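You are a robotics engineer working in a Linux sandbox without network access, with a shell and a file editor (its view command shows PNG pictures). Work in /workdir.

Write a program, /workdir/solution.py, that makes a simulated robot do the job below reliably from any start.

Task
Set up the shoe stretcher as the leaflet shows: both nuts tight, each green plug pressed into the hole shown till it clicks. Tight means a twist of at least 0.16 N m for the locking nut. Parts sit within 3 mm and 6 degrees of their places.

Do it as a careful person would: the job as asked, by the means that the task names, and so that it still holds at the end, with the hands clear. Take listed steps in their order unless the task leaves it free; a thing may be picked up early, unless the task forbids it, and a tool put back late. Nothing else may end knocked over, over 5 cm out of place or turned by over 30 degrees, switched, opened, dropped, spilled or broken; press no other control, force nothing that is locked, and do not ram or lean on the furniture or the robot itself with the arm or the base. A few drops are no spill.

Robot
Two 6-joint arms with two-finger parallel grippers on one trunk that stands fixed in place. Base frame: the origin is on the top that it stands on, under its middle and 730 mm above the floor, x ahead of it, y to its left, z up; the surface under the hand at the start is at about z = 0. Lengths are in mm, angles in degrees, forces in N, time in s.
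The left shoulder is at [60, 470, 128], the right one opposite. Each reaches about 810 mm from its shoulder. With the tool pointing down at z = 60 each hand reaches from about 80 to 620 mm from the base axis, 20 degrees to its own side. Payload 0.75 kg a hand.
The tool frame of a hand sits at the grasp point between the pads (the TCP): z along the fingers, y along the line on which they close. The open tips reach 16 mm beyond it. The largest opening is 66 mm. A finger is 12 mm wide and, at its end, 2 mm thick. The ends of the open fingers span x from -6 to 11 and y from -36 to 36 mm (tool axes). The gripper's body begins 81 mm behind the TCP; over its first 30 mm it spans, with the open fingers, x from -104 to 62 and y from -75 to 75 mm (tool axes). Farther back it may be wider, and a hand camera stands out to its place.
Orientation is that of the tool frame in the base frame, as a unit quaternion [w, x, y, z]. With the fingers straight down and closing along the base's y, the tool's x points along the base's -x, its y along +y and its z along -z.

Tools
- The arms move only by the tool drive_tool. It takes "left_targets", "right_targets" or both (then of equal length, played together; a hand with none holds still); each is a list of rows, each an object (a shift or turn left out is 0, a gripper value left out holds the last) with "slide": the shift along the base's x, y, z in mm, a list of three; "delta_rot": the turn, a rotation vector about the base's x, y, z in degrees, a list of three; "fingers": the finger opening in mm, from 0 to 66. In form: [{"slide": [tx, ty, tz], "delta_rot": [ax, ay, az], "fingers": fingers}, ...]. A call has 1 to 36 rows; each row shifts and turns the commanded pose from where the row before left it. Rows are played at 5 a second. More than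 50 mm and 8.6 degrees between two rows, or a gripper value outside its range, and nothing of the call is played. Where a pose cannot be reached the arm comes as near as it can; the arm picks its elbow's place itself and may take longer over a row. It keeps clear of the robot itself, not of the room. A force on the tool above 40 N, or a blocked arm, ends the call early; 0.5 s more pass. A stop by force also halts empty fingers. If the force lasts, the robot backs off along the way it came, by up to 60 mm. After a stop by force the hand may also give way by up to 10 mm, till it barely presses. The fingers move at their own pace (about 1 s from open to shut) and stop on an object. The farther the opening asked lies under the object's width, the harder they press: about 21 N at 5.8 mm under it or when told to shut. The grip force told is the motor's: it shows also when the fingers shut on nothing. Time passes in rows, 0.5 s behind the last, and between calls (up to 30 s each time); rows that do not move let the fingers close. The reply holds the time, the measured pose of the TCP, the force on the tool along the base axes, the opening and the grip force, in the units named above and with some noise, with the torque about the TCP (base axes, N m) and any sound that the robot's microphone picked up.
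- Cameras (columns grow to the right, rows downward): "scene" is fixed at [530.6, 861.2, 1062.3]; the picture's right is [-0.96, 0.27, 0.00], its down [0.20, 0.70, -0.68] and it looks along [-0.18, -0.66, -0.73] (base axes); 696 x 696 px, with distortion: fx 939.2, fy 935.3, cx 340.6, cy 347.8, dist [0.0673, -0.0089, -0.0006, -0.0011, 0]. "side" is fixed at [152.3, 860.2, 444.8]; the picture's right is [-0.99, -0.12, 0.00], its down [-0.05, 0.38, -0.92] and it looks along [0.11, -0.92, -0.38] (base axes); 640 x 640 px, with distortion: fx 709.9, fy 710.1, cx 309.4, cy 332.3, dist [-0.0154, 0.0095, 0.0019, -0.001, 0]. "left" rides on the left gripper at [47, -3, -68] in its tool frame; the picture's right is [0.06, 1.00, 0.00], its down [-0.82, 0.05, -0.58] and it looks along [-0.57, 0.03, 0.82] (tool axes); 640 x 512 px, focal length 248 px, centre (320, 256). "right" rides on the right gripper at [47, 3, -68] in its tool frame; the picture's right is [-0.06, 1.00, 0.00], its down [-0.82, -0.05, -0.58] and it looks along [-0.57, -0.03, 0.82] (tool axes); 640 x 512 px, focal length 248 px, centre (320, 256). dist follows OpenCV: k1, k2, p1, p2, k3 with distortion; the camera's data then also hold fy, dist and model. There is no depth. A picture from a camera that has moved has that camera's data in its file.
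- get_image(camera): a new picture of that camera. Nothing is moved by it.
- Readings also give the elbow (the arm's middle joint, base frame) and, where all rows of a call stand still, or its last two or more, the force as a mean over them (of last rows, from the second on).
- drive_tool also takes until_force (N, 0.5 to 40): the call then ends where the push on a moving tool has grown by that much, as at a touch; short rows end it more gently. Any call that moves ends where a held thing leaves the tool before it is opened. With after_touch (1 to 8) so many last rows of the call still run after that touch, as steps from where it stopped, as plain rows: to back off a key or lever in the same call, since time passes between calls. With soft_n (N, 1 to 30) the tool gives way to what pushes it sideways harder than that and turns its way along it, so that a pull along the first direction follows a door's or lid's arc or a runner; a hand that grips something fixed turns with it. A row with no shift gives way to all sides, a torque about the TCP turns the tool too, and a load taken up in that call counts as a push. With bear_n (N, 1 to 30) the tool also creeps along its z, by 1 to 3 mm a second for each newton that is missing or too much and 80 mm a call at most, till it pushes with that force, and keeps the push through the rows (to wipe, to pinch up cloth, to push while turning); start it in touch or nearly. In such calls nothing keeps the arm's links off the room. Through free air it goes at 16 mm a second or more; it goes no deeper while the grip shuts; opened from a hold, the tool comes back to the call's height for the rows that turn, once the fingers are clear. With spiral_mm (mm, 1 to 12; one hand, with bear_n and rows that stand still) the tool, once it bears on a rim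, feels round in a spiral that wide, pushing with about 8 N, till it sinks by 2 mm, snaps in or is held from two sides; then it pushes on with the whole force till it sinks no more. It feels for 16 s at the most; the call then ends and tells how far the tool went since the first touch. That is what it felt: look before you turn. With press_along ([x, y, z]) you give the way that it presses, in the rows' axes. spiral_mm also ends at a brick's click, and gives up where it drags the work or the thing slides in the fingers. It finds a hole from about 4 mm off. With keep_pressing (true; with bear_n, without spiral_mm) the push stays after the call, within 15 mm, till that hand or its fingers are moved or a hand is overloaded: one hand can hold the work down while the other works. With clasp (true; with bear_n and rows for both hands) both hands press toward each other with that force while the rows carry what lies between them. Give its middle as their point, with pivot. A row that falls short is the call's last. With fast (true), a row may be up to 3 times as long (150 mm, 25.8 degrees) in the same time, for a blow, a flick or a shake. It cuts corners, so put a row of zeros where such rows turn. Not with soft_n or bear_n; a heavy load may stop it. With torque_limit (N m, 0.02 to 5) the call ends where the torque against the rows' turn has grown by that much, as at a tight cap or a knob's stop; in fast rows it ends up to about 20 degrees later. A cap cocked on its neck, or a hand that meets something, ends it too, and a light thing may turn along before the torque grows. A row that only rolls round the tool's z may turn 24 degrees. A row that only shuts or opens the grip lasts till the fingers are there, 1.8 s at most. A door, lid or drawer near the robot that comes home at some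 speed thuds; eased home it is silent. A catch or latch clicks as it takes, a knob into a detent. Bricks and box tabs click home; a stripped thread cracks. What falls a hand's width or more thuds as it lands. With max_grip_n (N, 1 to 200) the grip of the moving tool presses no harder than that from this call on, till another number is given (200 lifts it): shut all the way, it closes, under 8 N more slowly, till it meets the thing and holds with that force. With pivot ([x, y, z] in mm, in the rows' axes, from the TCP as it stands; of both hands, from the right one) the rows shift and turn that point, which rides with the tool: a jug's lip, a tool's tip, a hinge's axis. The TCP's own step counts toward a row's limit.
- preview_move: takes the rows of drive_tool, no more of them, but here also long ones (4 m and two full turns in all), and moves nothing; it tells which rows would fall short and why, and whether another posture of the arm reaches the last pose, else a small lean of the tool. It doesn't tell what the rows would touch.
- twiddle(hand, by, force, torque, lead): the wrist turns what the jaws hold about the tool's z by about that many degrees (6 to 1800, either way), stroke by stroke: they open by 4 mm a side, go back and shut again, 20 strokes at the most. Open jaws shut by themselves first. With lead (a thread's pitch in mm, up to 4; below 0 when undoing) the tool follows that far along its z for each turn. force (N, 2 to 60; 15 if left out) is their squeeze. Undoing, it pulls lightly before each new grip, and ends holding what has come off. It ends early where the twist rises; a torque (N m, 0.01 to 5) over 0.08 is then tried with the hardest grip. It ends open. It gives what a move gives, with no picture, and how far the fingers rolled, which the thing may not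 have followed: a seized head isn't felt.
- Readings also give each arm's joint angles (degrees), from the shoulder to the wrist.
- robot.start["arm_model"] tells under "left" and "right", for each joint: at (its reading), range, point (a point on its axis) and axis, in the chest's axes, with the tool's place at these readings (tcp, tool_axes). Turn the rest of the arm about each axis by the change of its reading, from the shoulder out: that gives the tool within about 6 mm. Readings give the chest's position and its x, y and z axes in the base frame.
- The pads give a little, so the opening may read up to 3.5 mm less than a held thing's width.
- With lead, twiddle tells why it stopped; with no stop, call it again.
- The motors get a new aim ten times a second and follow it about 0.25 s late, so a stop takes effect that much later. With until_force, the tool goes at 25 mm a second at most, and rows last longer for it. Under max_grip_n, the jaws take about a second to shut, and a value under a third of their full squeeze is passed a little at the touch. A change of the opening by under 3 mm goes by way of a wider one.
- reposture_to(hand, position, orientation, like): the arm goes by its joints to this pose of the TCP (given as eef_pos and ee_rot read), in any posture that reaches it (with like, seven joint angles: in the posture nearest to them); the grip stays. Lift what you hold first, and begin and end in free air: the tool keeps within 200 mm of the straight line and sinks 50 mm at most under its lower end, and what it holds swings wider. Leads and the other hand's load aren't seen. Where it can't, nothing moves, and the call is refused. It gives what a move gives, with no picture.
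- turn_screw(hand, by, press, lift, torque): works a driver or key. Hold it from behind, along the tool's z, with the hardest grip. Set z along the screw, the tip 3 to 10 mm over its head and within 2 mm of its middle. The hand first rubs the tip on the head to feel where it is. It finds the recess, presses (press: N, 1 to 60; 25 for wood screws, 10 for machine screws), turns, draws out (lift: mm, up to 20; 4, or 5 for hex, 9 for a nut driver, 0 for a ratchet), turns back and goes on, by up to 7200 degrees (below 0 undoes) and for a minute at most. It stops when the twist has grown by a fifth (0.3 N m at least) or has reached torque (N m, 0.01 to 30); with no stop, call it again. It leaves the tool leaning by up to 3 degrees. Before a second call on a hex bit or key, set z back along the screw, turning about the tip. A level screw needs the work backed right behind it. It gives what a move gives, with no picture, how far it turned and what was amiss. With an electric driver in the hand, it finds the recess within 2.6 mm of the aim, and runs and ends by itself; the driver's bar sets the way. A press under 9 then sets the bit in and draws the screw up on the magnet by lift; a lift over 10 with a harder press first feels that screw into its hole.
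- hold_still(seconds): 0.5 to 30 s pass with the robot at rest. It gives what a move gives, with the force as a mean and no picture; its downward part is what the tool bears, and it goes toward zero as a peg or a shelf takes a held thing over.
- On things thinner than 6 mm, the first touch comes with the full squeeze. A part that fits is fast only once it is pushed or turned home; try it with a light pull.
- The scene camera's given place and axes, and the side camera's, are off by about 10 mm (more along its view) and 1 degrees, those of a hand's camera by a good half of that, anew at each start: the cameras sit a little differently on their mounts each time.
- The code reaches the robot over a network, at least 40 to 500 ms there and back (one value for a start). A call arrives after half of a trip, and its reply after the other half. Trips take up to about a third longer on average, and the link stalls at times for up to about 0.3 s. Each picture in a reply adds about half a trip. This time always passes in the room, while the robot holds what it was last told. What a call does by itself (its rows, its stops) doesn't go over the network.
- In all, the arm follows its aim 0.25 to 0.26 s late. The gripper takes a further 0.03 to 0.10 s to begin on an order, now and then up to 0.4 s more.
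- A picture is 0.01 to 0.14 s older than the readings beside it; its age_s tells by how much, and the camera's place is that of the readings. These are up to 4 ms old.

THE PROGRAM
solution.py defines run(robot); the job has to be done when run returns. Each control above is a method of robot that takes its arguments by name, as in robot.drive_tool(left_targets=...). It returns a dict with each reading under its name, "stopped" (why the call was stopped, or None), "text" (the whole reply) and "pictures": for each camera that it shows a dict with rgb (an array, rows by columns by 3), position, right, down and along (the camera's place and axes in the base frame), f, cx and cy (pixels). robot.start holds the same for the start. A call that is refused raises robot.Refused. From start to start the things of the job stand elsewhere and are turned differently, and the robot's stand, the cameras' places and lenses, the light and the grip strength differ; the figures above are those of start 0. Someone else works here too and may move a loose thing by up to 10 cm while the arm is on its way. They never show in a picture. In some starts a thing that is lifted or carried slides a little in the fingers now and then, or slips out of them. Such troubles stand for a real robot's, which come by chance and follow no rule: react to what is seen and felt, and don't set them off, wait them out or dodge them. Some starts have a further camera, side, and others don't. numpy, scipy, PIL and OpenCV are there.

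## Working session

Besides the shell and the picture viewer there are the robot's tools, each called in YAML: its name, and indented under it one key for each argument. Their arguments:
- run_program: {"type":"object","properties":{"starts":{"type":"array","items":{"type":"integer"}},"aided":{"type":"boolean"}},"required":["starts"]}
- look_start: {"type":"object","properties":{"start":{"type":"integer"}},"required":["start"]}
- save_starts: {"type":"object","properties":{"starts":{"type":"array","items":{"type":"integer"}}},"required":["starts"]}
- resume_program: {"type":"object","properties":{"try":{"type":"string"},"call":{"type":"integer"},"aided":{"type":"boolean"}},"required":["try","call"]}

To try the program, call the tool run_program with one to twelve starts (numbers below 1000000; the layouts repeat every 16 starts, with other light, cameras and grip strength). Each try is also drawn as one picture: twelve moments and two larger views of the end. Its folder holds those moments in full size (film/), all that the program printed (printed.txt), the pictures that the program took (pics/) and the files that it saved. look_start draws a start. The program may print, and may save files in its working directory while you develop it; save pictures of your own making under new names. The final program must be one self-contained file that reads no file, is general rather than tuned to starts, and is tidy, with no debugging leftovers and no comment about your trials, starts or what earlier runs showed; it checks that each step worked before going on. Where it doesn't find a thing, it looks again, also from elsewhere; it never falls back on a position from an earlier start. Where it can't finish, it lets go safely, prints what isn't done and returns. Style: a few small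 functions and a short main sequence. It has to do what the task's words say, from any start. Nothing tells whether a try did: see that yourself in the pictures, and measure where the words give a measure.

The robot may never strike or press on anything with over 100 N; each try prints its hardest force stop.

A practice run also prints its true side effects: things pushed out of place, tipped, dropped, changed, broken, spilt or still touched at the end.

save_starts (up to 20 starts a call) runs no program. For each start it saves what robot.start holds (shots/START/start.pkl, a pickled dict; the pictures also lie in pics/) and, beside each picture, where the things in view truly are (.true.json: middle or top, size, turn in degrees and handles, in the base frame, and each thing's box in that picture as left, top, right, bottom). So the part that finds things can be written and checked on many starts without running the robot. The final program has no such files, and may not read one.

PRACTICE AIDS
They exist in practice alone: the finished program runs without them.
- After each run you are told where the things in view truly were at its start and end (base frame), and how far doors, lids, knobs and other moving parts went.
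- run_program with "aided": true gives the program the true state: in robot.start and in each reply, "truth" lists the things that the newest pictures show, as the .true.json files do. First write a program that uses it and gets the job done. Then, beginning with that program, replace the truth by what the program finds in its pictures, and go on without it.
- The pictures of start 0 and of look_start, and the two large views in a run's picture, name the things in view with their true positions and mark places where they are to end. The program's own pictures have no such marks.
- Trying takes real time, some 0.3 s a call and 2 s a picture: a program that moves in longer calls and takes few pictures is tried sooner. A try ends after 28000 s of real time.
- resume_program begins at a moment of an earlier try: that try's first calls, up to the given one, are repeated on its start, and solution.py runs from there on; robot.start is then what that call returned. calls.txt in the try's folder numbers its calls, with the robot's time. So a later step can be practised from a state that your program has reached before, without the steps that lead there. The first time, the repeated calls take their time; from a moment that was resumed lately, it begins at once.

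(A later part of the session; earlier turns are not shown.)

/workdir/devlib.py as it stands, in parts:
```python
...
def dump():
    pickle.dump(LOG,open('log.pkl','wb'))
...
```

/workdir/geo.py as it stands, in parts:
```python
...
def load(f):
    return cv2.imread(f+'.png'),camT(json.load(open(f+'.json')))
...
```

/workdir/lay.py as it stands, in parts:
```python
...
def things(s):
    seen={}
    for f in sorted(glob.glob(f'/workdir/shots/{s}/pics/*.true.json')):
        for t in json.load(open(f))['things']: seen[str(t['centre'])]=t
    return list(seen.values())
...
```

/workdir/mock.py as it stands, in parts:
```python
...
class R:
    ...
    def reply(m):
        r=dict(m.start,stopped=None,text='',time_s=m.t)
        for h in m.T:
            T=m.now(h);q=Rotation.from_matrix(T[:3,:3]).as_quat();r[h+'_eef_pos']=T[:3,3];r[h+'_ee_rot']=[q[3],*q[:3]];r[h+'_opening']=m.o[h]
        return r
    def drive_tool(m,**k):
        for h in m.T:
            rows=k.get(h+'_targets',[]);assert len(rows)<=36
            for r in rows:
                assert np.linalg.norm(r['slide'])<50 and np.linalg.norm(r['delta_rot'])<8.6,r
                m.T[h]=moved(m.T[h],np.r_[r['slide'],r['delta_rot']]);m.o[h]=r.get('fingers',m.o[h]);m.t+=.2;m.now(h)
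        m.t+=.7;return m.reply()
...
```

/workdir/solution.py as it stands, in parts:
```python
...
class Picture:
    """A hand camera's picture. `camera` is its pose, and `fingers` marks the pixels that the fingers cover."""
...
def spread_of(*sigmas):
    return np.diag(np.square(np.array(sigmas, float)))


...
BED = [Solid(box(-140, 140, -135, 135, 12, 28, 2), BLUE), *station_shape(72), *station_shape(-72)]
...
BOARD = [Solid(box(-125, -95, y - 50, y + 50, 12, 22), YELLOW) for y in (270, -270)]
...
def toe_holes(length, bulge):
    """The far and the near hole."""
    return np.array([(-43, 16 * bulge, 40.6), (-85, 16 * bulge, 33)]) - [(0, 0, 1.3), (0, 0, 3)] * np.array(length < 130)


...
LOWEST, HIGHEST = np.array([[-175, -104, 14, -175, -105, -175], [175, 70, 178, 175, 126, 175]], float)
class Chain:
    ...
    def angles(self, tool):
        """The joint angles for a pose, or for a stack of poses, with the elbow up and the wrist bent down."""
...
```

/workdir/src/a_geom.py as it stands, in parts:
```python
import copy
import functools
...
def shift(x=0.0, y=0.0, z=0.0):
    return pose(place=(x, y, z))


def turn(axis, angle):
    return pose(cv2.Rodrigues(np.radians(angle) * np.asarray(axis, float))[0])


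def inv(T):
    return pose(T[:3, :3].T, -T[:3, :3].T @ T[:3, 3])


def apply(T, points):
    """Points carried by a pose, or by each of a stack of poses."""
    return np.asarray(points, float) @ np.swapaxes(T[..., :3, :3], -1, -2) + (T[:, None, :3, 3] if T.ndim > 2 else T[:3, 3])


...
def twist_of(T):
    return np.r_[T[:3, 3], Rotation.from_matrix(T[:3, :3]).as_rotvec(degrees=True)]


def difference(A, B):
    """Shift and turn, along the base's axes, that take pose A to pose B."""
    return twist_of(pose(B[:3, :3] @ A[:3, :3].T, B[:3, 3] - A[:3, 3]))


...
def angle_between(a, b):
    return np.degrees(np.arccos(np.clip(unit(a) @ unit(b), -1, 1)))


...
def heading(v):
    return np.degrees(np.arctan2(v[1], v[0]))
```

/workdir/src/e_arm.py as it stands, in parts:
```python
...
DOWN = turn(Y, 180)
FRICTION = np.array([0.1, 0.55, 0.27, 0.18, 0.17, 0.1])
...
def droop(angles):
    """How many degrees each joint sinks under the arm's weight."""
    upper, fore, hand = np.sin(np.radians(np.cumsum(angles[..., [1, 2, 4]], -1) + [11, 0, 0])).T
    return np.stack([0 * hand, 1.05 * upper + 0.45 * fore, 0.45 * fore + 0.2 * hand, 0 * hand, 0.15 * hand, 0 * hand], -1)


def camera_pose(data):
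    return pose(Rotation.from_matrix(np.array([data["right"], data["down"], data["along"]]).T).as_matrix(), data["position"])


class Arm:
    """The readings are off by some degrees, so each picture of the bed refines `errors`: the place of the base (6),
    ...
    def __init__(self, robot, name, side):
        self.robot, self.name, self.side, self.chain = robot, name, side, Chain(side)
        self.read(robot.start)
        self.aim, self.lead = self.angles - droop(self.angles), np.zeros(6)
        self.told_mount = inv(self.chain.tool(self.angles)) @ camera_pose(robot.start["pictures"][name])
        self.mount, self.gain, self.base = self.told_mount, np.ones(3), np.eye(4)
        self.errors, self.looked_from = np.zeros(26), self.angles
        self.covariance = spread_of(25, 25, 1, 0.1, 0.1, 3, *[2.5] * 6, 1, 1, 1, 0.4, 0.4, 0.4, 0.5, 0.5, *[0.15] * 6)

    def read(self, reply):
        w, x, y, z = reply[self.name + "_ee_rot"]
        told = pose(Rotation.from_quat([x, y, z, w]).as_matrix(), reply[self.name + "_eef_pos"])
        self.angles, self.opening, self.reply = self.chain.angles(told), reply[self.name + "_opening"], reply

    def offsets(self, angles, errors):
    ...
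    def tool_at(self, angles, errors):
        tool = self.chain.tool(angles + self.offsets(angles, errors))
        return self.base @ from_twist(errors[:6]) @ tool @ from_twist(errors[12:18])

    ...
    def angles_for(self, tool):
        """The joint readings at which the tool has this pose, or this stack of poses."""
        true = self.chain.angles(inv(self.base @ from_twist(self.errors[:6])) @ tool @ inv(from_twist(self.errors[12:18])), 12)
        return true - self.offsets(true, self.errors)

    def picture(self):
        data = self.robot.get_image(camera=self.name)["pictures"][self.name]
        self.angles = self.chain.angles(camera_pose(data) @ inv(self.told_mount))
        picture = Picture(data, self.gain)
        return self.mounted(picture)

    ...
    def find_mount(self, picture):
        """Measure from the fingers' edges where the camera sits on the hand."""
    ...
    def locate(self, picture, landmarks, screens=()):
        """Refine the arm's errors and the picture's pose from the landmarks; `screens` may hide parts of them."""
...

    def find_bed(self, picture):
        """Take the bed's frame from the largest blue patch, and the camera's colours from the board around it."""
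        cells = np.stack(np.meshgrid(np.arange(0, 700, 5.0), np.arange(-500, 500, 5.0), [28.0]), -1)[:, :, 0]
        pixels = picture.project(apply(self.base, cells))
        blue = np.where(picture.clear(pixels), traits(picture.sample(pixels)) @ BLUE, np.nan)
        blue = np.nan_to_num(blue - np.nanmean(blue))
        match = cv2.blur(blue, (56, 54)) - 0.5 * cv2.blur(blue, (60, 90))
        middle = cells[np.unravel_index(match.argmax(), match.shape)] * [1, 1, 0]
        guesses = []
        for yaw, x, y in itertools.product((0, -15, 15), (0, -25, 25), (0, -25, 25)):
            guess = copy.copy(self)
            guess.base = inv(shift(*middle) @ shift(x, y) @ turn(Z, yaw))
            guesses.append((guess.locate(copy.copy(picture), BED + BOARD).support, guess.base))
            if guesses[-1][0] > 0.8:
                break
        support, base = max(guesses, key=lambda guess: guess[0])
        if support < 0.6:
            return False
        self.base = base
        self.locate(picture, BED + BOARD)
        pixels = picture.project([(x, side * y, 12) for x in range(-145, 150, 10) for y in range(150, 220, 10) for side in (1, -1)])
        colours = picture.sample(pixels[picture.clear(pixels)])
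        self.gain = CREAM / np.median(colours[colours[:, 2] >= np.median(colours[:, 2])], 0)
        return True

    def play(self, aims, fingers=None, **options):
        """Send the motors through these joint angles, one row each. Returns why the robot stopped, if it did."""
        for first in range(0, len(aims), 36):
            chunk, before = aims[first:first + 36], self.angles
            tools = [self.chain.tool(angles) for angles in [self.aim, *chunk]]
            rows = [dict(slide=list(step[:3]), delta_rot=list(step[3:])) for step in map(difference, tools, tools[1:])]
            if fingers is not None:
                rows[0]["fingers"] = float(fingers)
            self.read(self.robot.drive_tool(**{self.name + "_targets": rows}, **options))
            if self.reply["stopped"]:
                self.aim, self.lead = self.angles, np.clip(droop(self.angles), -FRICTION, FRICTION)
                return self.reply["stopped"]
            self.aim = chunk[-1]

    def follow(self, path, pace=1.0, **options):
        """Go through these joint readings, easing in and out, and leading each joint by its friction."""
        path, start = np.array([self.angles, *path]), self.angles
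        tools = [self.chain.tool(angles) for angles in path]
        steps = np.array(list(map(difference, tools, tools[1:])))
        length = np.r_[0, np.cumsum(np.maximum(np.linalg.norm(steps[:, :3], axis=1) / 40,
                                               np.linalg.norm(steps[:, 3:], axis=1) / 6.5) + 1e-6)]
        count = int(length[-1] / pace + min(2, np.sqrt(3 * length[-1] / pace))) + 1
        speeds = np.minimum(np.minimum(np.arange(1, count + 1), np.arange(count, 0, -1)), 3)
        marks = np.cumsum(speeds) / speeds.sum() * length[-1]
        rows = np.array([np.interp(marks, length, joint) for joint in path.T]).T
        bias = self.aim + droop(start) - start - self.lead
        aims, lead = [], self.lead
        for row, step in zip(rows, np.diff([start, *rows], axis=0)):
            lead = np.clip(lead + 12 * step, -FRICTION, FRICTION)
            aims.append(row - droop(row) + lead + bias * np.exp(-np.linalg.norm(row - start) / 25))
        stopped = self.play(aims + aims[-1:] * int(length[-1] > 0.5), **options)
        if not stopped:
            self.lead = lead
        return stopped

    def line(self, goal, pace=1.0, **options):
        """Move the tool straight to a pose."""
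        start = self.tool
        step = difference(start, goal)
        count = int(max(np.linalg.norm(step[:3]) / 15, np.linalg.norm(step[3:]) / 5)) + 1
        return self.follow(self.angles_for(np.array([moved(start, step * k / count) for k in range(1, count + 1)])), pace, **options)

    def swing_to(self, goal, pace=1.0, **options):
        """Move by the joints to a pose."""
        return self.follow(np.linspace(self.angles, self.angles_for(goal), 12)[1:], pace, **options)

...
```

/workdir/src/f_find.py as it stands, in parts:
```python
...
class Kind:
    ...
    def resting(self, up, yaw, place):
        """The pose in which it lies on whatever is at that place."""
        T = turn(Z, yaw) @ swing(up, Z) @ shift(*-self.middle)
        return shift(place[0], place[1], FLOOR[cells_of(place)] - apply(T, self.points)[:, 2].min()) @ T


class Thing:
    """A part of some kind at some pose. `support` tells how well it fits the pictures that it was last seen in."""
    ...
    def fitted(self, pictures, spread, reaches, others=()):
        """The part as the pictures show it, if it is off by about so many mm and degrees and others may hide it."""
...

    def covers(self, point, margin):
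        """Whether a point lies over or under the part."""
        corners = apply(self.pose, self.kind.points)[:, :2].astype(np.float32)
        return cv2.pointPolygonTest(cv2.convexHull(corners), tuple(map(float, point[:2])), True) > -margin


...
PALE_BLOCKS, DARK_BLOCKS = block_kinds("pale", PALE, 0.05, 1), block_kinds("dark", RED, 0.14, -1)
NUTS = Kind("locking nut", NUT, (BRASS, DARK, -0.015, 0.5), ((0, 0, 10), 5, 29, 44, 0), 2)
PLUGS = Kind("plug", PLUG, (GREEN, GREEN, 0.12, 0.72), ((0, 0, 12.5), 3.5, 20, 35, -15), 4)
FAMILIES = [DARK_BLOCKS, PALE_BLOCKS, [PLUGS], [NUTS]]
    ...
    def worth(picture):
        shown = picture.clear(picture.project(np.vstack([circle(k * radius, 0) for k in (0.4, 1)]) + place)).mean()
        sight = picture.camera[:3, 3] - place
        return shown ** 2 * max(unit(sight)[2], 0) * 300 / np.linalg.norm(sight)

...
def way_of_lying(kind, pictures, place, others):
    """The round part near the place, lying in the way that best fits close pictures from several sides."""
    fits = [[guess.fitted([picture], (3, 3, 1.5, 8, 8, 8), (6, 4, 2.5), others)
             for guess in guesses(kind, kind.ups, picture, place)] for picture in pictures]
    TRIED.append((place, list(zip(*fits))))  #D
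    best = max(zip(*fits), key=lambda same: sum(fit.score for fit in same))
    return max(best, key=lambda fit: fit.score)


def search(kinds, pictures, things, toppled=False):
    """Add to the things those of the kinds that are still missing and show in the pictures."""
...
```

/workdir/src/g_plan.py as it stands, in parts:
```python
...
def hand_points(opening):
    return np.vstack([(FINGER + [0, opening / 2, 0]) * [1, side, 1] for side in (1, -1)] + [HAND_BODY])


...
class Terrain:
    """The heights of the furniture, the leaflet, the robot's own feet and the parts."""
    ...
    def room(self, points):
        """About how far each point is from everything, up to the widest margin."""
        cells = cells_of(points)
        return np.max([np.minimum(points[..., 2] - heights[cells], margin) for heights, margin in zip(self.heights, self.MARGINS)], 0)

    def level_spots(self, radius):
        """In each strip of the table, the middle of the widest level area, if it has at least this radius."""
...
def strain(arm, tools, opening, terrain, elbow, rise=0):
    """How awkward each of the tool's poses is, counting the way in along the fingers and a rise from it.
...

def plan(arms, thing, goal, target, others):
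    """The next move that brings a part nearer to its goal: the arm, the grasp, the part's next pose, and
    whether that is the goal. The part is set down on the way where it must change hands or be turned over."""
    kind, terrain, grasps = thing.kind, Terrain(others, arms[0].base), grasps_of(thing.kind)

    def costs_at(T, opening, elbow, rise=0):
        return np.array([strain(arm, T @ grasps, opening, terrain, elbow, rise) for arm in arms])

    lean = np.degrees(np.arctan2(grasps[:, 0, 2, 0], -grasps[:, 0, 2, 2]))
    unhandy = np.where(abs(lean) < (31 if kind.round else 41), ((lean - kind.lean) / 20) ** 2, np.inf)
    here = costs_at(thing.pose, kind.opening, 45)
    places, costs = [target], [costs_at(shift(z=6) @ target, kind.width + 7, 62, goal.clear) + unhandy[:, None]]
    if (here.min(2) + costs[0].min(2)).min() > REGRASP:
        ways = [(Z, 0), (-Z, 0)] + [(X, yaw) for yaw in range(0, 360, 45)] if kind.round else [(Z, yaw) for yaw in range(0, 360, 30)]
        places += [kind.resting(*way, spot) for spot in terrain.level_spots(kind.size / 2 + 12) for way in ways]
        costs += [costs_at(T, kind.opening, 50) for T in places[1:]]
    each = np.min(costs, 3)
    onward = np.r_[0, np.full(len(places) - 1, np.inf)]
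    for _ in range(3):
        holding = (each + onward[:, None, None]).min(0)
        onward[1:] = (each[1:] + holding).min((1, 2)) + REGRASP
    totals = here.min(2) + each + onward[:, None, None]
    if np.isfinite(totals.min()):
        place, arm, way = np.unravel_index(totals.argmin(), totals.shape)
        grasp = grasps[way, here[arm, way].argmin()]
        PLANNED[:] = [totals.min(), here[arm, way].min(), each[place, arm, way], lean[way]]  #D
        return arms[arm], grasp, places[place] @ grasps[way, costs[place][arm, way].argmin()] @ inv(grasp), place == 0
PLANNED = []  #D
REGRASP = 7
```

```bash
cd /workdir && python3 - <<'E'
def sub(f,a,b):
    s=open(f).read();assert a in s,(f,a);open(f,'w').write(s.replace(a,b,1))
f='src/e_arm.py'
sub(f,"        self.errors, self.looked_from = np.zeros(26), self.angles\n","        self.errors, self.looked_from, self.held = np.zeros(26), self.angles, None\n")
sub(f,"        self.read(robot.start)\n","        self.snaps = 0\n        self.read(robot.start)\n")
sub(f,'''        self.angles, self.opening, self.reply = self.chain.angles(told), reply[self.name + "_opening"], reply
''','''        self.angles, self.opening = self.chain.angles(told), reply[self.name + "_opening"]
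        self.force, self.twist = reply[self.name + "_force"][2], -told[:3, 2] @ reply[self.name + "_ft_torque"]
        self.snaps += "snap" in reply["text"]
        self.reply = reply  #D
''')
s=open(f).read()
s=s.replace('''            self.read(self.robot.drive_tool(**{self.name + "_targets": rows}, **options))
            if self.reply["stopped"]:
                self.aim, self.lead = self.angles, np.clip(droop(self.angles), -FRICTION, FRICTION)
                return self.reply["stopped"]
''','''            reply = self.robot.drive_tool(**{self.name + "_targets": rows}, **options)
            self.read(reply)
            if reply["stopped"]:
                self.aim, self.lead = self.angles, np.clip(droop(self.angles), -FRICTION, FRICTION)
                return reply["stopped"]
''').replace("chunk, before = aims[first:first + 36], self.angles","chunk = aims[first:first + 36]")
s=s.replace('''        path, start = np.array([self.angles, *path]), self.angles
''','''        start = self.angles
        path = np.clip(np.unwrap([start, *path], period=360, axis=0), LOWEST, HIGHEST)
''')
s=s.replace('''        picture = Picture(data, self.gain)
''','''        picture = Picture(data, self.gain)
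''').replace('''        self.angles = self.chain.angles(camera_pose(data) @ inv(self.told_mount))
''','''        self.before_picture = self.angles  #D
        self.angles = self.chain.angles(camera_pose(data) @ inv(self.told_mount))
''')
i=s.index('    def swing_to');
s=s[:i]+'''    def swing_to(self, goal, **options):
        """Move by the joints to a pose."""
        return self.follow(np.linspace(self.angles, self.angles_for(goal), 12)[1:], **options)

    def settle(self, held, goal, tolerance=1.5):
        """Bring a pose that rides with the tool to a goal. Returns whether it got about there."""
        for _ in range(3):
            self.line(goal @ inv(held), 0.6)
            error = difference(self.tool @ held, goal)
            if abs(error[2]) < tolerance and np.linalg.norm(error[:2]) < 3:
                break
        self.nudge(held, goal, 0.8, 2)
        return np.linalg.norm(difference(self.tool @ held, goal)) < 6

    def nudge(self, held, goal, tolerance, tries):
        """Bring a riding pose over the goal by the wrist alone, which moves the tool in finer steps than the arm."""
        def error_at(angles):
            return difference(self.tool_at(angles, self.errors) @ held, goal)[[0, 1, 5]]

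        for _ in range(tries):
            error = error_at(self.angles)
            if np.linalg.norm(error[:2]) < tolerance and abs(error[2]) < 0.8:
                break
            slopes = np.array([error - error_at(self.angles + step) for step in np.eye(6)[3:]]).T
            self.follow([self.angles + np.r_[0, 0, 0, np.clip(np.linalg.solve(slopes, error), -2, 2)]])

    def lower(self, held, goal, height, force):
        """Sink by the shoulder until a riding pose is so high over the goal, or the tool bears with that force.
        The wrist keeps it over the goal. Returns the height that it got to."""
        for _ in range(30):
            gap = (self.tool @ held - goal)[2, 3]
            note("      lower", difference(goal, self.tool @ held).round(1), "F %.1f" % self.force)  #D
            if gap < height + 0.5 or self.force > force:
                break
            if self.force < 12:
                self.nudge(held, goal, 0.6, 3)
            if self.follow([self.angles + np.clip((gap - height) / 9, 0.15, 0.3) * np.eye(6)[1]]):
                break
        return (self.tool @ held - goal)[2, 3]

    def grip(self, opening, force=200):
        return self.play([self.aim] * 2, opening, max_grip_n=force)

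    def spin(self, angle, step, **options):
        """Roll the tool about its own z, by so many degrees a row."""
        rows, start = int(abs(angle) / step) + 1, self.aim
        stopped = self.play([start - self.side * np.eye(6)[5] * angle * (k + 1) / rows for k in range(rows)], **options)
        if stopped:
            self.play([np.r_[start[:5], self.angles[5]]])
        return stopped
'''
s=s.replace('''    def find_bed(self''','''    def doubt(self):
        """Allow for the bed having been nudged."""
        self.covariance = self.covariance + spread_of(1.2, 1.2, 0, 0, 0, 0.15, *[0] * 20)

    def find_bed(self''')
open(f,'w').write(s)
f='src/g_plan.py'
sub(f,"def plan(arms, thing, goal, target, others):","def plan(arms, thing, goal, others):")
sub(f,'''    """The next move that brings a part nearer to its goal: the arm, the grasp, the part's next pose, and
    whether that is the goal. The part is set down on the way where it must change hands or be turned over."""
''','''    """The next move that brings a part nearer to its goal: the arm, the grasp, and where to put the part.
    It is set down on the way where it must change hands or be turned over."""
''')
sub(f,"places, costs = [target], [costs_at(shift(z=6) @ target,","places, costs = [goal.pose], [costs_at(shift(z=6) @ goal.pose,")
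sub(f,'''        return arms[arm], grasp, places[place] @ grasps[way, costs[place][arm, way].argmin()] @ inv(grasp), place == 0
''','''        target = copy.copy(goal) if place == 0 else Goal(kind, places[place], 2, 0)
        target.local = target.local @ grasps[way, costs[place][arm, way].argmin()] @ inv(grasp)
        return arms[arm], grasp, target
''')
sub(f,'''def plan(arms''','''def least_strain(arms, tools, opening, terrain, elbow, extra=0):
    """The arm that best takes one of the tool's poses, and how awkward each of them is for it."""
    costs = [strain(arm, tools, opening, terrain, elbow) + extra for arm in arms]
    return min(zip(arms, costs), key=lambda choice: choice[1].min())


class Goal:
    """Where a part belongs: in the bed's frame, or in that of the part at another goal. On its way down it meets
    the first edge `clear` mm above that place, and is caught `caught` mm above it."""

    def __init__(self, kind, local, clear, caught, anchor=None):
        self.kind, self.local, self.clear, self.caught, self.anchor, self.thing = kind, local, clear, caught, anchor, None

    @property
    def pose(self):
        return self.anchor.thing.pose @ self.local if self.anchor else self.local

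    def holds(self, thing):
        off = twist_of(inv(self.pose) @ thing.pose)
        if self.kind.round:
            return np.linalg.norm(off[:2]) < 3 and -9 < off[2] < 5 and angle_between(thing.pose[:3, 2], self.pose[:3, 2]) < 15
        return np.linalg.norm(off[:3]) < 2.8 and np.linalg.norm(off[3:]) < 4


def plan(arms''')
f='src/f_find.py'
sub(f,'''    def covers(self, point''','''    def squared(self):
        """The same part; if round, with its y axis level, and upright, on its side or upside down if it nearly is."""
        if not self.kind.round:
            return self
        tilt = 90 * round(self.tilt / 90) if abs(self.tilt - 90 * round(self.tilt / 90)) < 7 else self.tilt
        yaw = heading(self.pose[:3, 2]) if tilt % 180 else 0
        squared = copy.copy(self)
        squared.pose, squared.tilt = shift(*self.middle) @ turn(Z, yaw) @ turn(Y, tilt) @ shift(*-self.kind.middle), tilt
        return squared

    def covers(self, point''')
sub(f,"    return max(best, key=lambda fit: fit.score)","    return max(best, key=lambda fit: fit.score).squared()")
E
cat > src/h_work.py <<'E'


# ---------------------------------------------------------------- moving about and looking

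def hand_at(x, y, z, yaw=0, lean=0):
    """The tool pointing down with its camera toward the robot, then leaning and turned by so many degrees."""
    return shift(x, y, z) @ turn(Z, yaw) @ turn(Y, -lean) @ DOWN


class Trouble(Exception):
    """A step went wrong in a way that calls for a fresh look."""


class Bench:
    """The two arms, and the parts as they were last seen."""

    def __init__(self, robot):
        self.arms, self.things, self.busy = [Arm(robot, "left", 1), Arm(robot, "right", -1)], [], None

    def terrain(self, without=None):
        return Terrain([thing for thing in self.things if thing is not without], self.arms[0].base)

    def park(self, arm):
        self.travel(arm, arm.base @ hand_at(300, 500 * arm.side, 260))

    def travel(self, arm, goal, opening=None):
        """Rise, cross over at the least height that clears everything, and come down to the goal."""
        if self.busy not in (None, arm):
            self.park(self.busy)
        self.busy, terrain, points = arm, self.terrain(), hand_points(max(arm.opening, opening or 0))
        if arm.held:
            points = np.vstack([points, apply(arm.held.pose, arm.held.kind.skin)])
        near = np.linalg.norm(difference(arm.tool, goal)) < 60
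        for level in (0, 72, 90, 112, 140, 180, 230)[0 if near else 1:]:
            rises = [max(0, level - apply(T, points)[:, 2].min()) for T in (arm.tool, goal)]
            ends = [shift(z=rise) @ T for rise, T in zip(rises, (arm.tool, goal))]
            path = np.array([arm.tool_at(angles, arm.errors) for angles in np.linspace(*arm.angles_for(np.array(ends)), 30)])
            if terrain.room(apply(path, points)).min() > (7 if near else 13):
                break
        stopped = rises[0] > 2 and arm.line(ends[0])
        stopped = stopped or arm.swing_to(ends[1], fingers=opening) or rises[1] > 2 and arm.line(goal)
        if stopped:
            raise Trouble(stopped)

    def look(self, arm, landmarks=BED + BOARD):
        """A picture whose pose is known from the landmarks in it."""
        screens = [(thing.kind.body, thing.pose) for thing in self.things]
        if arm.held:
            screens.append((arm.held.kind.body, arm.tool @ arm.held.pose))
        for _ in range(3):
            picture = arm.picture()
            before = picture.camera  #D
            fit = arm.locate(picture, landmarks, screens)
            looked(arm, picture, fit, before)  #D
            if fit.support > 0.5 or fit.count < 40:
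                break
            arm.doubt()
        return picture

    def view(self, arm, tool):
        self.travel(arm, tool, 66)
        return self.look(arm)

    def calibrate(self):
        """Find the bed with each arm, and learn from it what the arm's readings are worth."""
        for arm in self.arms:
            arm.line(shift(z=max(0, 250 - arm.tool[2, 3])) @ arm.tool, fingers=66)
            arm.swing_to(hand_at(300, 500 * arm.side, 260))
        for arm in self.arms:
            for x, y, yaw in ((300, 110, 0), (340, 60, -30), (260, 200, 30), (300, 110, 60)):
                arm.swing_to(hand_at(x, y * arm.side, 290, yaw * arm.side, -8))
                picture = arm.picture()
                if arm.find_mount(picture) > 0.6 and arm.find_bed(picture):
                    break
            else:
                raise Trouble(f"the {arm.name} hand does not find the bed")
            for x, y, z, yaw, lean in ((-70, 60, 170, 50, 10), (-20, 130, 160, -70, -10), (-20, 170, 170, -170, 10)):
                arm.swing_to(hand_at(x, y * arm.side, z, yaw * arm.side, lean))
                self.look(arm)
            arm.swing_to(arm.base @ hand_at(300, 500 * arm.side, 260))

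    def rounds(self, near):
        """Rounds of viewpoints: over the place where something was last, over the whole table, and from its far side."""
        arms = sorted(self.arms, key=lambda arm: arm is not self.busy)
        if near is not None:
            arm = min(arms, key=lambda arm: np.linalg.norm(apply(arm.base, arm.chain.shoulder) - near))
            yield [(arm, hand_at(min(near[0] + x, 90), near[1], 230, yaw * arm.side, 0)) for x, yaw in ((-20, 0), (20, -150))]
        for points in (((-150, 110, 250, 0, -8), (60, 130, 250, 0, 0), (60, 390, 250, 0, 0), (-130, 370, 250, 0, -8)),
                       ((-130, 140, 200, -150, 0), (110, 200, 210, -150, 10), (110, 430, 200, -150, 0), (-100, 330, 200, -150, 0))):
            yield [(arm, hand_at(x, y * arm.side, z, yaw * arm.side, lean)) for arm in arms for x, y, z, yaw, lean in points]
            arms.reverse()

    def survey(self, families, near=None):
        """Look from more and more places, till all parts of the families are known."""
        pictures = []
        for number, viewpoints in enumerate(self.rounds(near)):
            pictures += [self.view(arm, tool) for arm, tool in viewpoints]
            for kinds in families:
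                search(kinds, pictures, self.things, toppled=number > 0)
            note("  survey", number, [(t.kind.name, *t.middle.round().tolist(), round(float(t.support), 2)) for t in self.things if any(t.kind in f for f in families)])  #D
            if all(sum(thing.kind is kind for thing in self.things) == kind.count for kinds in families for kind in kinds):
                break

    def replace(self, old, new):
        """Note where a part is now, or forget it if it is not there."""
        self.things = [thing for thing in self.things if thing is not old] + [new] * bool(new.seen)
        tell("   ", old, new)  #D
        if not new.seen:
            raise Trouble(f"the {old.kind.name} is not where it was")
        return new

    def refit(self, thing, picture, spread, reaches):
        others = [other for other in self.things if other is not thing]
        return self.replace(thing, thing.fitted([picture], spread, reaches, others))

    def inspect(self, thing):
        """Look closely at a round part from three sides, to tell how it lies."""
        terrain, ways = self.terrain(thing), list(itertools.product(range(0, 360, 20), (40, 25), (-10, 0, 10, 20)))
        tools = np.array([shift(*thing.middle) @ turn(Z, yaw) @ turn(Y, -slant) @ shift(z=165) @ turn(Y, slant - lean) @ DOWN
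                          @ shift(-47, 0, 68) for yaw, slant, lean in ways])
        sights = thing.middle + np.linspace(0.12, 0.8, 12)[:, None] * (apply(tools, [(47, 0, -68)]) - thing.middle)
        extra = 20 * (terrain.room(sights).min(1) < 3) + [(40 - slant) / 4 for _, slant, _ in ways]
        arm, costs = least_strain(self.arms, shift(z=-15) @ tools, 66, terrain, 35, extra)
        yaws, chosen = np.radians([yaw for yaw, _, _ in ways]), []
        while len(chosen) < 3 and np.isfinite(costs.min()):
            chosen.append(costs.argmin())
            costs = costs + 30 * np.maximum(np.cos(yaws - yaws[chosen[-1]]) + 0.3, 0) ** 2
        if not chosen:
            raise Trouble(f"the {thing.kind.name} is out of reach")
        chosen.sort(key=lambda k: arm.angles_for(tools[k])[5] * -np.sign(arm.angles[5]))
        pictures = [self.view(arm, tools[k]) for k in chosen]
        others = [other for other in self.things if other is not thing]
        return self.replace(thing, way_of_lying(thing.kind, pictures, thing.middle, others))


# ---------------------------------------------------------------- handling the parts

def pick(bench, arm, thing, grasp):
    """Grip the part and lift it a little."""
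    kind = thing.kind
    bench.travel(arm, thing.pose @ grasp @ shift(z=-45), kind.opening)
    arm.doubt()
    for back in (15, 0):
        before, thing = thing, bench.refit(thing, bench.look(arm), (4, 4, 1, 1.5, 1.5, 4), (12, 7, 4, 2.5))
        if np.linalg.norm(difference(before.pose, thing.pose)) > 10:
            raise Trouble(f"the {kind.name} has moved")
        arm.settle(np.eye(4), thing.pose @ grasp @ shift(z=-back), 1.2 + back / 5)
    note("    at", difference(thing.pose @ grasp, arm.tool).round(1))  #D
    arm.grip(0)
    note("    shut", difference(thing.pose @ grasp, arm.tool).round(1), state(arm))  #D
    if not -4 < arm.opening - kind.width < 2:
        arm.grip(kind.opening)
        raise Trouble(f"the grip missed the {kind.name}")
    bench.things.remove(thing)
    held = inv(arm.tool) @ thing.pose
    arm.held = Thing(kind, shift(y=-apply(held, kind.pinch)[1]) @ held)
    arm.line(shift(z=25) @ arm.tool, 0.5)


def aim(bench, arm, goal, rough):
    """Look at the held part and at where it is to go."""
    if arm.opening < arm.held.kind.width - 6:
        raise Trouble(f"the {arm.held.kind.name} slipped out")
    picture = bench.look(arm, BED if goal.caught else BED + BOARD)
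    if goal.anchor:
        carried = Thing(arm.held.kind, picture.camera @ inv(arm.mount) @ arm.held.pose)
        block = goal.anchor.thing.fitted([picture], (1, 1, 0.5, 0.4, 0.4, 0.7), (4, 2.5), [carried])
        if block.seen:
            goal.anchor.thing = bench.replace(goal.anchor.thing, block)
    in_hand = copy.copy(picture)
    in_hand.camera = arm.mount
    fits = [arm.held.fitted([in_hand], (3, 1, 3, 2, 6, 2), (14, 8, 4, 2.5))] * rough
    fits += [arm.held.fitted([in_hand], (1, 0.5, 1, 1, 2, 1), (5, 3, 2.5))]
    held = max(fits, key=lambda fit: fit.support)
    tell_held(arm, picture, goal, held)  #D
    if held.seen:
        arm.held = held
    return held.seen


def seat(bench, arm, goal):
    """Lower the held part until the goal has caught it; where it meets an edge, lift it and aim again."""
    bench.travel(arm, shift(z=goal.clear + 20) @ goal.pose @ inv(arm.held.pose))
    arm.doubt()
    for offset in ((0, 0), (0, 0), (1, 0), (-1, 0), (0, 1), (0, -1)):
        aim(bench, arm, goal, True)
        if not arm.settle(arm.held.pose, shift(z=goal.clear + 7) @ goal.pose, 2.5):
            break
        aim(bench, arm, goal, False)
        gap = arm.lower(arm.held.pose, shift(*offset) @ goal.pose, goal.caught, 12)
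        note("    peck", offset, "gap %.1f" % gap, state(arm))  #D
        if gap < goal.caught + 1.8:
            if not goal.kind.round:
                arm.line(shift(z=-gap) @ arm.tool, 0.25)
                note("    down", difference(goal.pose, arm.tool @ arm.held.pose).round(1), state(arm))  #D
            return
        arm.line(shift(z=goal.clear + 14 - gap) @ arm.tool, 0.4)
    raise Trouble(f"the {goal.kind.name} does not go in")


def release(bench, arm, goal):
    """Let go, draw back, and see where the part has come to rest."""
    kind, arm.held = arm.held.kind, None
    thing = Thing(kind, goal.pose)
    bench.things.append(thing)
    arm.grip(arm.opening + 9)
    arm.line(arm.tool @ shift(z=-40), 0.5)
    arm.grip(66)
    return bench.refit(thing, bench.look(arm, BED if goal.caught else BED + BOARD), (2, 2, 3, 2, 2, 3), (12, 7, 4, 2.5))


def recover(bench):
    """Bring the busy arm clear, and set down whatever it still holds."""
    arm = bench.busy
    held, arm.held = arm.held, None
    if held and arm.opening > held.kind.width - 6:
        arm.held, terrain = held, bench.terrain()
        places = [held.kind.resting(up, yaw, spot) for spot in terrain.level_spots(held.kind.size / 2 + 12)
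                  for up in held.kind.ups[:3 if held.kind.round else 1] for yaw in range(0, 360, 30)]
        costs = strain(arm, np.array(places) @ inv(held.pose), held.kind.opening, terrain, 45)
        goal = Goal(held.kind, places[costs.argmin()], 2, 0)
        seat(bench, arm, goal)
        release(bench, arm, goal)
    elif arm.tool[2, 3] < 150:
        arm.line(arm.tool @ shift(z=-40), 0.5, fingers=max(arm.opening, 20))


def place(bench, goal, goals):
    """Bring a part to the goal, finding it anew whenever it is not where it was."""
    near = None
    for attempt in range(12):
        try:
            loose = [thing for thing in bench.things if thing.kind is goal.kind and all(thing is not g.thing for g in goals)]
            if near is not None and sum(thing.kind is goal.kind for thing in bench.things) < goal.kind.count or not loose:
                bench.survey([[goal.kind]], near)
                near = None
                continue
            thing = max(loose, key=lambda thing: thing.middle[1] * goal.pose[1, 3])
            near = thing.middle
            if goal.kind.round and not goal.holds(thing):
                thing = bench.inspect(thing)
            if not goal.holds(thing):
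                move = plan(bench.arms, thing, goal, [other for other in bench.things if other is not thing])
                if not move:
                    raise Trouble(f"the {goal.kind.name} cannot be gripped")
                arm, grasp, target = move
                note("  move t%.0f" % arm.reply["time_s"], goal.kind.name, arm.name, np.round(PLANNED, 1), thing.middle.round(), "->", target.pose[:3, 3].round(), "tilt %.0f" % thing.tilt)  #D
                pick(bench, arm, thing, grasp)
                seat(bench, arm, target)
                near = target.pose[:3, 3]
                thing = release(bench, arm, target)
            if goal.holds(thing):
                goal.thing = thing
                return True
        except Trouble as trouble:
            note("  TROUBLE", trouble)  #D
            if bench.busy.held:
                near = bench.busy.tool[:3, 3]
            with contextlib.suppress(Trouble):
                recover(bench)
    return False


def leaning_tools(point, tool_point):
    """Poses that put a point of the tool at a point of the bed, upright or leaning, and their leans."""
    ways = list(itertools.product(range(0, 360, 15), range(-24, 25, 2)))
    return (np.array([shift(*point) @ hand_at(0, 0, 0, yaw, lean) @ shift(*-np.array(tool_point)) for yaw, lean in ways]),
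            np.array([lean for _, lean in ways]))


def tighten(bench, goal):
    """Run the nut down with a light grip, then turn it slowly till it is tight."""
    tools, leans = leaning_tools(apply(goal.pose, (0, 0, 6)), (0, 0, 8))
    arm, costs = least_strain(bench.arms, tools, NUTS.opening, bench.terrain(goal.thing), 30, (leans / 3) ** 2)
    tool = tools[costs.argmin()]
    tool = tool @ turn(Z, arm.side * arm.angles_for(tool)[5] - 160)
    note("  tighten", arm.name, "lean", leans[costs.argmin()], arm.angles_for(tool).round())  #D
    bench.travel(arm, tool @ shift(z=-35), NUTS.opening)
    arm.doubt()
    bench.look(arm, BED)
    for stroke in range(10):
        if stroke == 0 or np.linalg.norm(difference(arm.tool, tool)[:3]) > 1.5:
            arm.settle(np.eye(4), tool)
        note("    stroke", stroke, difference(tool, arm.tool).round(1))  #D
        arm.grip(0, 6)
        for k in range(2):
            arm.spin(160, 20)
            note("      spun", difference(tool, arm.tool).round(1)[:3], "lag %.1f twist %.2f" % (arm.side * (arm.angles - arm.aim)[5], arm.twist), state(arm))  #D
        arm.grip(NUTS.opening)
        arm.spin(-320, 23.5)
        goal.thing = bench.refit(goal.thing, bench.look(arm, BED), (0.5, 0.5, 2, 1, 1, 1), (6, 4, 2.5))
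        if goal.thing.pose[2, 3] < 80.3 and stroke > 6:
            break
    arm.grip(0)
    for k in range(14):
        arm.spin(1 if k < 8 else 4, 5)
        note("      final", "spin %.1f lag %.1f twist %.2f" % (arm.angles[5], arm.side * (arm.angles - arm.aim)[5], arm.twist), state(arm))  #D
        if arm.twist > 0.5:
            break
    arm.spin(-2, 5)
    arm.grip(NUTS.opening)
    arm.line(arm.tool @ shift(z=-35))
    return True


def press(bench, goal):
    """Press the plug home with the nearly shut fingertips."""
    tips = shift(3.5, 0, 16.3)
    for _ in range(3):
        tools, leans = leaning_tools(apply(goal.pose, (0, 0, 21.3)), tips[:3, 3])
        arm, costs = least_strain(bench.arms, tools, 6, bench.terrain(goal.thing), 55, (leans / 6) ** 2)
        tool = tools[costs.argmin()]
        bench.travel(arm, shift(z=30) @ tool, 50)
        picture = bench.look(arm, BED)
        goal.anchor.thing = bench.refit(goal.anchor.thing, picture, (1, 1, 0.5, 0.4, 0.4, 0.7), (4, 2.5))
        goal.thing = bench.refit(goal.thing, picture, (1.5, 1.5, 2, 2, 2, 1), (7, 4, 2.5))
        top = pose(tool[:3, :3], apply(goal.pose, (0, 0, 21.3)))
        arm.grip(6)
        arm.settle(tips, shift(z=10) @ top, 2.5)
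        snaps = arm.snaps
        arm.lower(tips, top, -6, 28)
        note("    pressed", arm.snaps - snaps, state(arm))  #D
        arm.line(shift(z=30) @ arm.tool, 0.5)
        arm.grip(50)
        goal.thing = bench.refit(goal.thing, bench.look(arm, BED), (1.5, 1.5, 2, 2, 2, 1), (7, 4, 2.5))
        note("    plug at", twist_of(inv(goal.pose) @ goal.thing.pose).round(1)[:3])  #D
        if arm.snaps > snaps:
            return True
    return False
E
cat > src/i_main.py <<'E'


# ---------------------------------------------------------------- the job

def leaflet():
    """The goals in the leaflet's order: heel blocks, nuts, toe blocks, plugs."""
    stations = ((72, PALE_BLOCKS), (-72, DARK_BLOCKS))
    heels = [Goal(blocks[0], shift(95, y, 40), 54, 32) for y, blocks in stations]
    nuts = [Goal(NUTS, shift(95, y, 87), 7, 2.5) for y, _ in stations]
    toes, plugs = [], []
    for y, blocks in stations:
        for kind, length, bulge in ((blocks[1], 140, -np.sign(y)), (blocks[2], 120, np.sign(y))):
            toes.append(Goal(kind, shift(10, y + 9 * bulge, 40), 8, 3))
            plugs.append(Goal(PLUGS, shift(*toe_holes(length, bulge)[int(bulge > 0)]) @ shift(z=-7), 7, 3.5, toes[-1]))
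    return heels + nuts[::-1] + toes + plugs[::-1]


def run(robot):
    robot = Spy(robot)  #D
    bench, goals = Bench(robot), leaflet()
    bench.calibrate()
    bench.survey(FAMILIES)
    for goal in goals:
        done = place(bench, goal, goals)
        try:
            done = done and {NUTS: tighten, PLUGS: press}.get(goal.kind, lambda *_: True)(bench, goal)
        except Trouble as trouble:
            note("  TROUBLE", trouble)  #D
            done = False
        note("GOAL", goal.kind.name, done, "t%.0f" % bench.busy.reply["time_s"])  #D
        if not done:
            print("not done:", goal.kind.name)
    bench.park(bench.busy)
E
sed -i 's/^import copy$/import contextlib\nimport copy/' src/a_geom.py
cp devlib.py tmp/devlib_old.py; cat > devlog.py <<'E'


import os, pickle, time, traceback
np.set_printoptions(precision=2, suppress=True, linewidth=200)
PARTS={'long pale':(140,-1),'short pale':(120,1),'long dark':(140,1),'short dark':(120,-1)}
SPY=[];NPIC=[0]
def note(*a):
    print(*a,file=open('log.txt','a'))
def looked(arm,picture,fit,before):
    NPIC[0]+=1
    moving=abs(arm.angles-arm.before_picture).max()
    if fit.support<.6 or moving>.3 or np.linalg.norm(difference(before,picture.camera)[:3])>3: note('      look#%d %s sup %.2f n %d'%(NPIC[0],arm.name,fit.support,fit.count),difference(before,picture.camera).round(1),'moving %.2f'%moving)
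    pickle.dump(dict(n=NPIC[0],hand=arm.name,gain=arm.gain,camera=picture.camera,mount=arm.mount,opening=arm.opening,tool=arm.tool,angles=arm.angles,held=arm.held and (arm.held.kind.name,arm.held.pose),truth=SPY[0].truth,bed=SPY[0].bed,call=SPY[0].n,images=SPY[0].images,support=fit.support),open('looks.pkl','ab'))
def truth_bed(truth):
    t=[t for t in truth if 'bed' in t['name']]
    return shift(t[0]['centre'][0],t[0]['centre'][1],0)@turn(Z,t[0]['yaw']+90) if t else None
def versus(thing):
    S=SPY[0]
    if not S.truth: return ''
    P=apply(thing.pose,thing.kind.skin);c=apply(thing.pose,(thing.kind.skin.min(0)+thing.kind.skin.max(0))/2)
    C=[(apply(inv(S.bed),t['centre'])-c,t) for t in S.truth if thing.kind.name in t['name']]
    if not C: return '| unseen'
    d,t=min(C,key=lambda x:np.linalg.norm(x[0]))
    return '| true %s t%d'%(d.round(1),t['tilt'])+(' y%d'%t['yaw'] if 'plug' not in t['name'] else '')
def tell(pre,old,new):
    note(pre,'#%d %s sup %.2f at %s t%.0f d %s'%(NPIC[0],new.kind.name,new.support,new.pose[:3,3].round(1),new.tilt,(difference(old.pose,new.pose) if not new.kind.round else new.middle-old.middle).round(1)),versus(new))
def tell_held(arm,picture,goal,held):
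    T=picture.camera@inv(arm.mount)@held.pose
    note('    #%d held sup %.2f d %s off %s'%(NPIC[0],held.support,difference(arm.held.pose,held.pose).round(1),difference(goal.pose,T).round(1)),versus(Thing(held.kind,T)))
def state(a):
    r=a.reply;return 'open %.1f grip %.1f F %s'%(a.opening,r[a.name+'_grasp_force'],np.array(r[a.name+'_force']))
class Spy:
    def __init__(m,robot):
        m.r=robot;m.start=robot.start;m.Refused=robot.Refused;m.truth=robot.start.get('truth');m.n=0;m.images=0;m.bed=m.truth and truth_bed(m.truth);SPY[:]=[m]
    def __getattr__(m,name):
        def call(**k):
            m.n+=1;r=getattr(m.r,name)(**k)
            if name=='get_image':
                m.truth=r.get('truth');m.images+=1
                if m.truth and truth_bed(m.truth) is not None: m.bed=truth_bed(m.truth)
            else:
                extra=' | '.join(l for l in r['text'].split('\n') if l.strip() and not l.startswith(('left_','right_','time_s','chest')))
                if r.get('stopped') or 'heard' in extra: note('   [%d %s t%.0f] %s'%(m.n,name,r.get('time_s',0),extra[:200]))
            return r
        return call
E
cat > mk.sh <<'E'
cd /workdir; cat src/[a-y]_*.py devlog.py $1 > solution.py; python3 -c "import runpy;runpy.run_path('solution.py')"
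E
sh mk.sh; ls runs/011_start10/pics | head -5; python3 -c "
import pickle;print(pickle.load(open('/workdir/shots/0/start.pkl','rb')).keys())"
```

```text
000_left.json
000_left.png
000_right.json
000_right.png
000_scene.json
dict_keys(['stopped', 'text', 'time_s', 'left_eef_pos', 'left_ee_rot', 'left_force', 'left_ft_torque', 'left_opening', 'left_grasp_force', 'left_joint angles', 'left_elbow', 'right_eef_pos', 'right_ee_rot', 'right_force', 'right_ft_torque', 'right_opening', 'right_grasp_force', 'right_joint angles', 'right_elbow', 'chest position', 'chest axes', 'pictures', 'arm_model'])
```

run_program:
  starts: [18,26]
  aided: true

```text
start 18: the program ran to its end; ended at 4297 s after 3282 calls; force stops 3, the hardest at 42 N; side effects: none; picture: runs/016_start18/film.png
truly, at the start (base frame, mm): long pale toe block middle [380.0, 183.0, 38.0], turned -90.0 degrees; short pale toe block middle [390.0, 262.0, 38.0], turned -90.0 degrees; pale heel block middle [412.0, 350.0, 32.0], turned -90.0 degrees; long dark toe block middle [380.0, -193.0, 38.0], turned -90.0 degrees; short dark toe block middle [390.0, -272.0, 38.0], turned -90.0 degrees; dark heel block middle [412.0, -360.0, 32.0], turned -90.0 degrees; bunion plug middle [148.0, 259.0, 11.0], turned 152.0 degrees; bunion plug middle [154.0, 77.0, 11.0], turned 34.0 degrees; locking nut middle [208.0, 224.0, 20.0], turned 4.0 degrees; bunion plug middle [238.0, -347.0, 23.0], turned 122.0 degrees; bunion plug middle [293.0, -350.0, 23.0], turned 70.0 degrees; locking nut middle [142.0, -192.0, 8.0], turned -130.0 degrees; shoe stretcher bed middle [350.0, -5.0, 53.0], turned -90.0 degrees; cream work board middle [350.0, -5.0, 12.0], turned -90.0 degrees; shoe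 stretcher leaflet middle [620.0, 90.0, 133.0], turned -90.0 degrees
truly, at the end (base frame, mm): long pale toe block middle [295.0, 30.0, 66.0], turned -93.0 degrees; short pale toe block middle [308.0, 85.0, 66.0], turned -93.0 degrees; pale heel block middle [453.0, 51.0, 60.0], turned -90.0 degrees; long dark toe block middle [292.0, -58.0, 66.0], turned -93.0 degrees; short dark toe block middle [299.0, -114.0, 66.0], turned -93.0 degrees; dark heel block middle [447.0, -93.0, 60.0], turned -91.0 degrees; bunion plug middle [283.0, 84.0, 73.0], turned -23.0 degrees; bunion plug middle [322.0, 31.0, 84.0], turned 127.0 degrees; locking nut middle [451.0, 51.0, 88.0], turned -77.0 degrees; bunion plug middle [276.0, -60.0, 76.0], turned -44.0 degrees; bunion plug middle [316.0, -112.0, 83.0], turned 85.0 degrees; locking nut middle [445.0, -93.0, 88.0], turned -77.0 degrees
not done: dark heel block
not done: locking nut
not done: locking nut
not done: plug

start 26: the program crashed; ended at 677 s after 419 calls; force stops 3, the hardest at 53 N; side effects: none; picture: runs/016_start26/film.png
truly, at the start (base frame, mm): long pale toe block middle [380.0, 133.0, 38.0], turned -90.0 degrees; short pale toe block middle [390.0, 212.0, 38.0], turned -90.0 degrees; pale heel block middle [412.0, 300.0, 32.0], turned -90.0 degrees; long dark toe block middle [244.0, -235.0, 38.0], turned 83.0 degrees; short dark toe block middle [390.0, -322.0, 38.0], turned -90.0 degrees; dark heel block middle [412.0, -410.0, 32.0], turned -90.0 degrees; bunion plug middle [153.0, 189.0, 11.0], turned -23.0 degrees; bunion plug middle [163.0, -39.0, 11.0], turned 92.0 degrees; locking nut middle [310.0, 300.0, 20.0], turned -90.0 degrees; bunion plug middle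 [169.0, -75.0, 11.0], turned -158.0 degrees; bunion plug middle [279.0, -418.0, 23.0], turned -115.0 degrees; locking nut middle [489.0, -269.0, 20.0], turned 56.0 degrees; shoe stretcher bed middle [350.0, -55.0, 53.0], turned -90.0 degrees; cream work board middle [350.0, -55.0, 12.0], turned -90.0 degrees; shoe stretcher leaflet middle [630.0, -55.0, 133.0], turned -90.0 degrees
truly, at the end (base frame, mm): long pale toe block middle [381.0, 134.0, 38.0], turned -90.0 degrees; short pale toe block middle [390.0, 212.0, 38.0], turned -90.0 degrees; pale heel block middle [452.0, 24.0, 60.0], turned -88.0 degrees; long dark toe block middle [244.0, -235.0, 38.0], turned 83.0 degrees; short dark toe block middle [391.0, -321.0, 38.0], turned -90.0 degrees; dark heel block middle [456.0, -119.0, 60.0], turned -86.0 degrees; bunion plug middle [153.0, 189.0, 11.0], turned -23.0 degrees; bunion plug middle [163.0, -39.0, 11.0], turned 92.0 degrees; locking nut middle [449.0, 25.0, 95.0], turned 165.0 degrees; bunion plug middle [169.0, -75.0, 11.0], turned -158.0 degrees; bunion plug middle [280.0, -418.0, 23.0], turned -115.0 degrees; locking nut middle [454.0, -119.0, 88.0], turned -13.0 degrees; shoe stretcher bed middle [357.0, -50.0, 53.0], turned -88.0 degrees; cream work board middle [351.0, -55.0, 12.0], turned -90.0 degrees; shoe stretcher leaflet middle [630.0, -55.0, 133.0], turned -90.0 degrees
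not done: locking nut
Traceback (most recent call last):
  File "solution.py", line 1309, in run
    done = done and {NUTS: tighten, PLUGS: press}.get(goal.kind, lambda *_: True)(bench, goal)
                    ~~~~~~~~~~~~~~~~~~~~~~~~~~~~~~~~~~~~~~~~~~~~~~~~~~~~~~~~~~~~~^^^^^^^^^^^^^
  File "solution.py", line 1237, in tighten
    arm.settle(np.eye(4), tool)
    ~~~~~~~~~~^^^^^^^^^^^^^^^^^
  File "solution.py", line 612, in settle
    self.line(goal @ inv(held), 0.6)
    ~~~~~~~~~^^^^^^^^^^^^^^^^^^^^^^^
  File "solution.py", line 603, in line
    return self.follow(self.angles_for(np.array([moved(start, step * k / count) for k in range(1, count + 1)])), pace, **options)
           ~~~~~~~~~~~^^^^^^^^^^^^^^^^^^^^^^^^^^^^^^^^^^^^^^^^^^^^^^^^^^^^^^^^^^^^^^^^^^^^^^^^^^^^^^^^^^^^^^^^^^^^^^^^^^^^^^^^^^^
  File "solution.py", line 593, in follow
    stopped = self.play(aims + aims[-1:] * int(length[-1] > 0.5), **options)
  File "solution.py", line 569, in play
    reply = self.robot.drive_tool(**{self.name + "_targets": rows}, **options)
  File "solution.py", line 1353, in call
    m.n+=1;r=getattr(m.r,name)(**k)
             ~~~~~~~~~~~~~~~~~^^^^^
Refused: row 2 steps farther than a row can; nothing moved
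```

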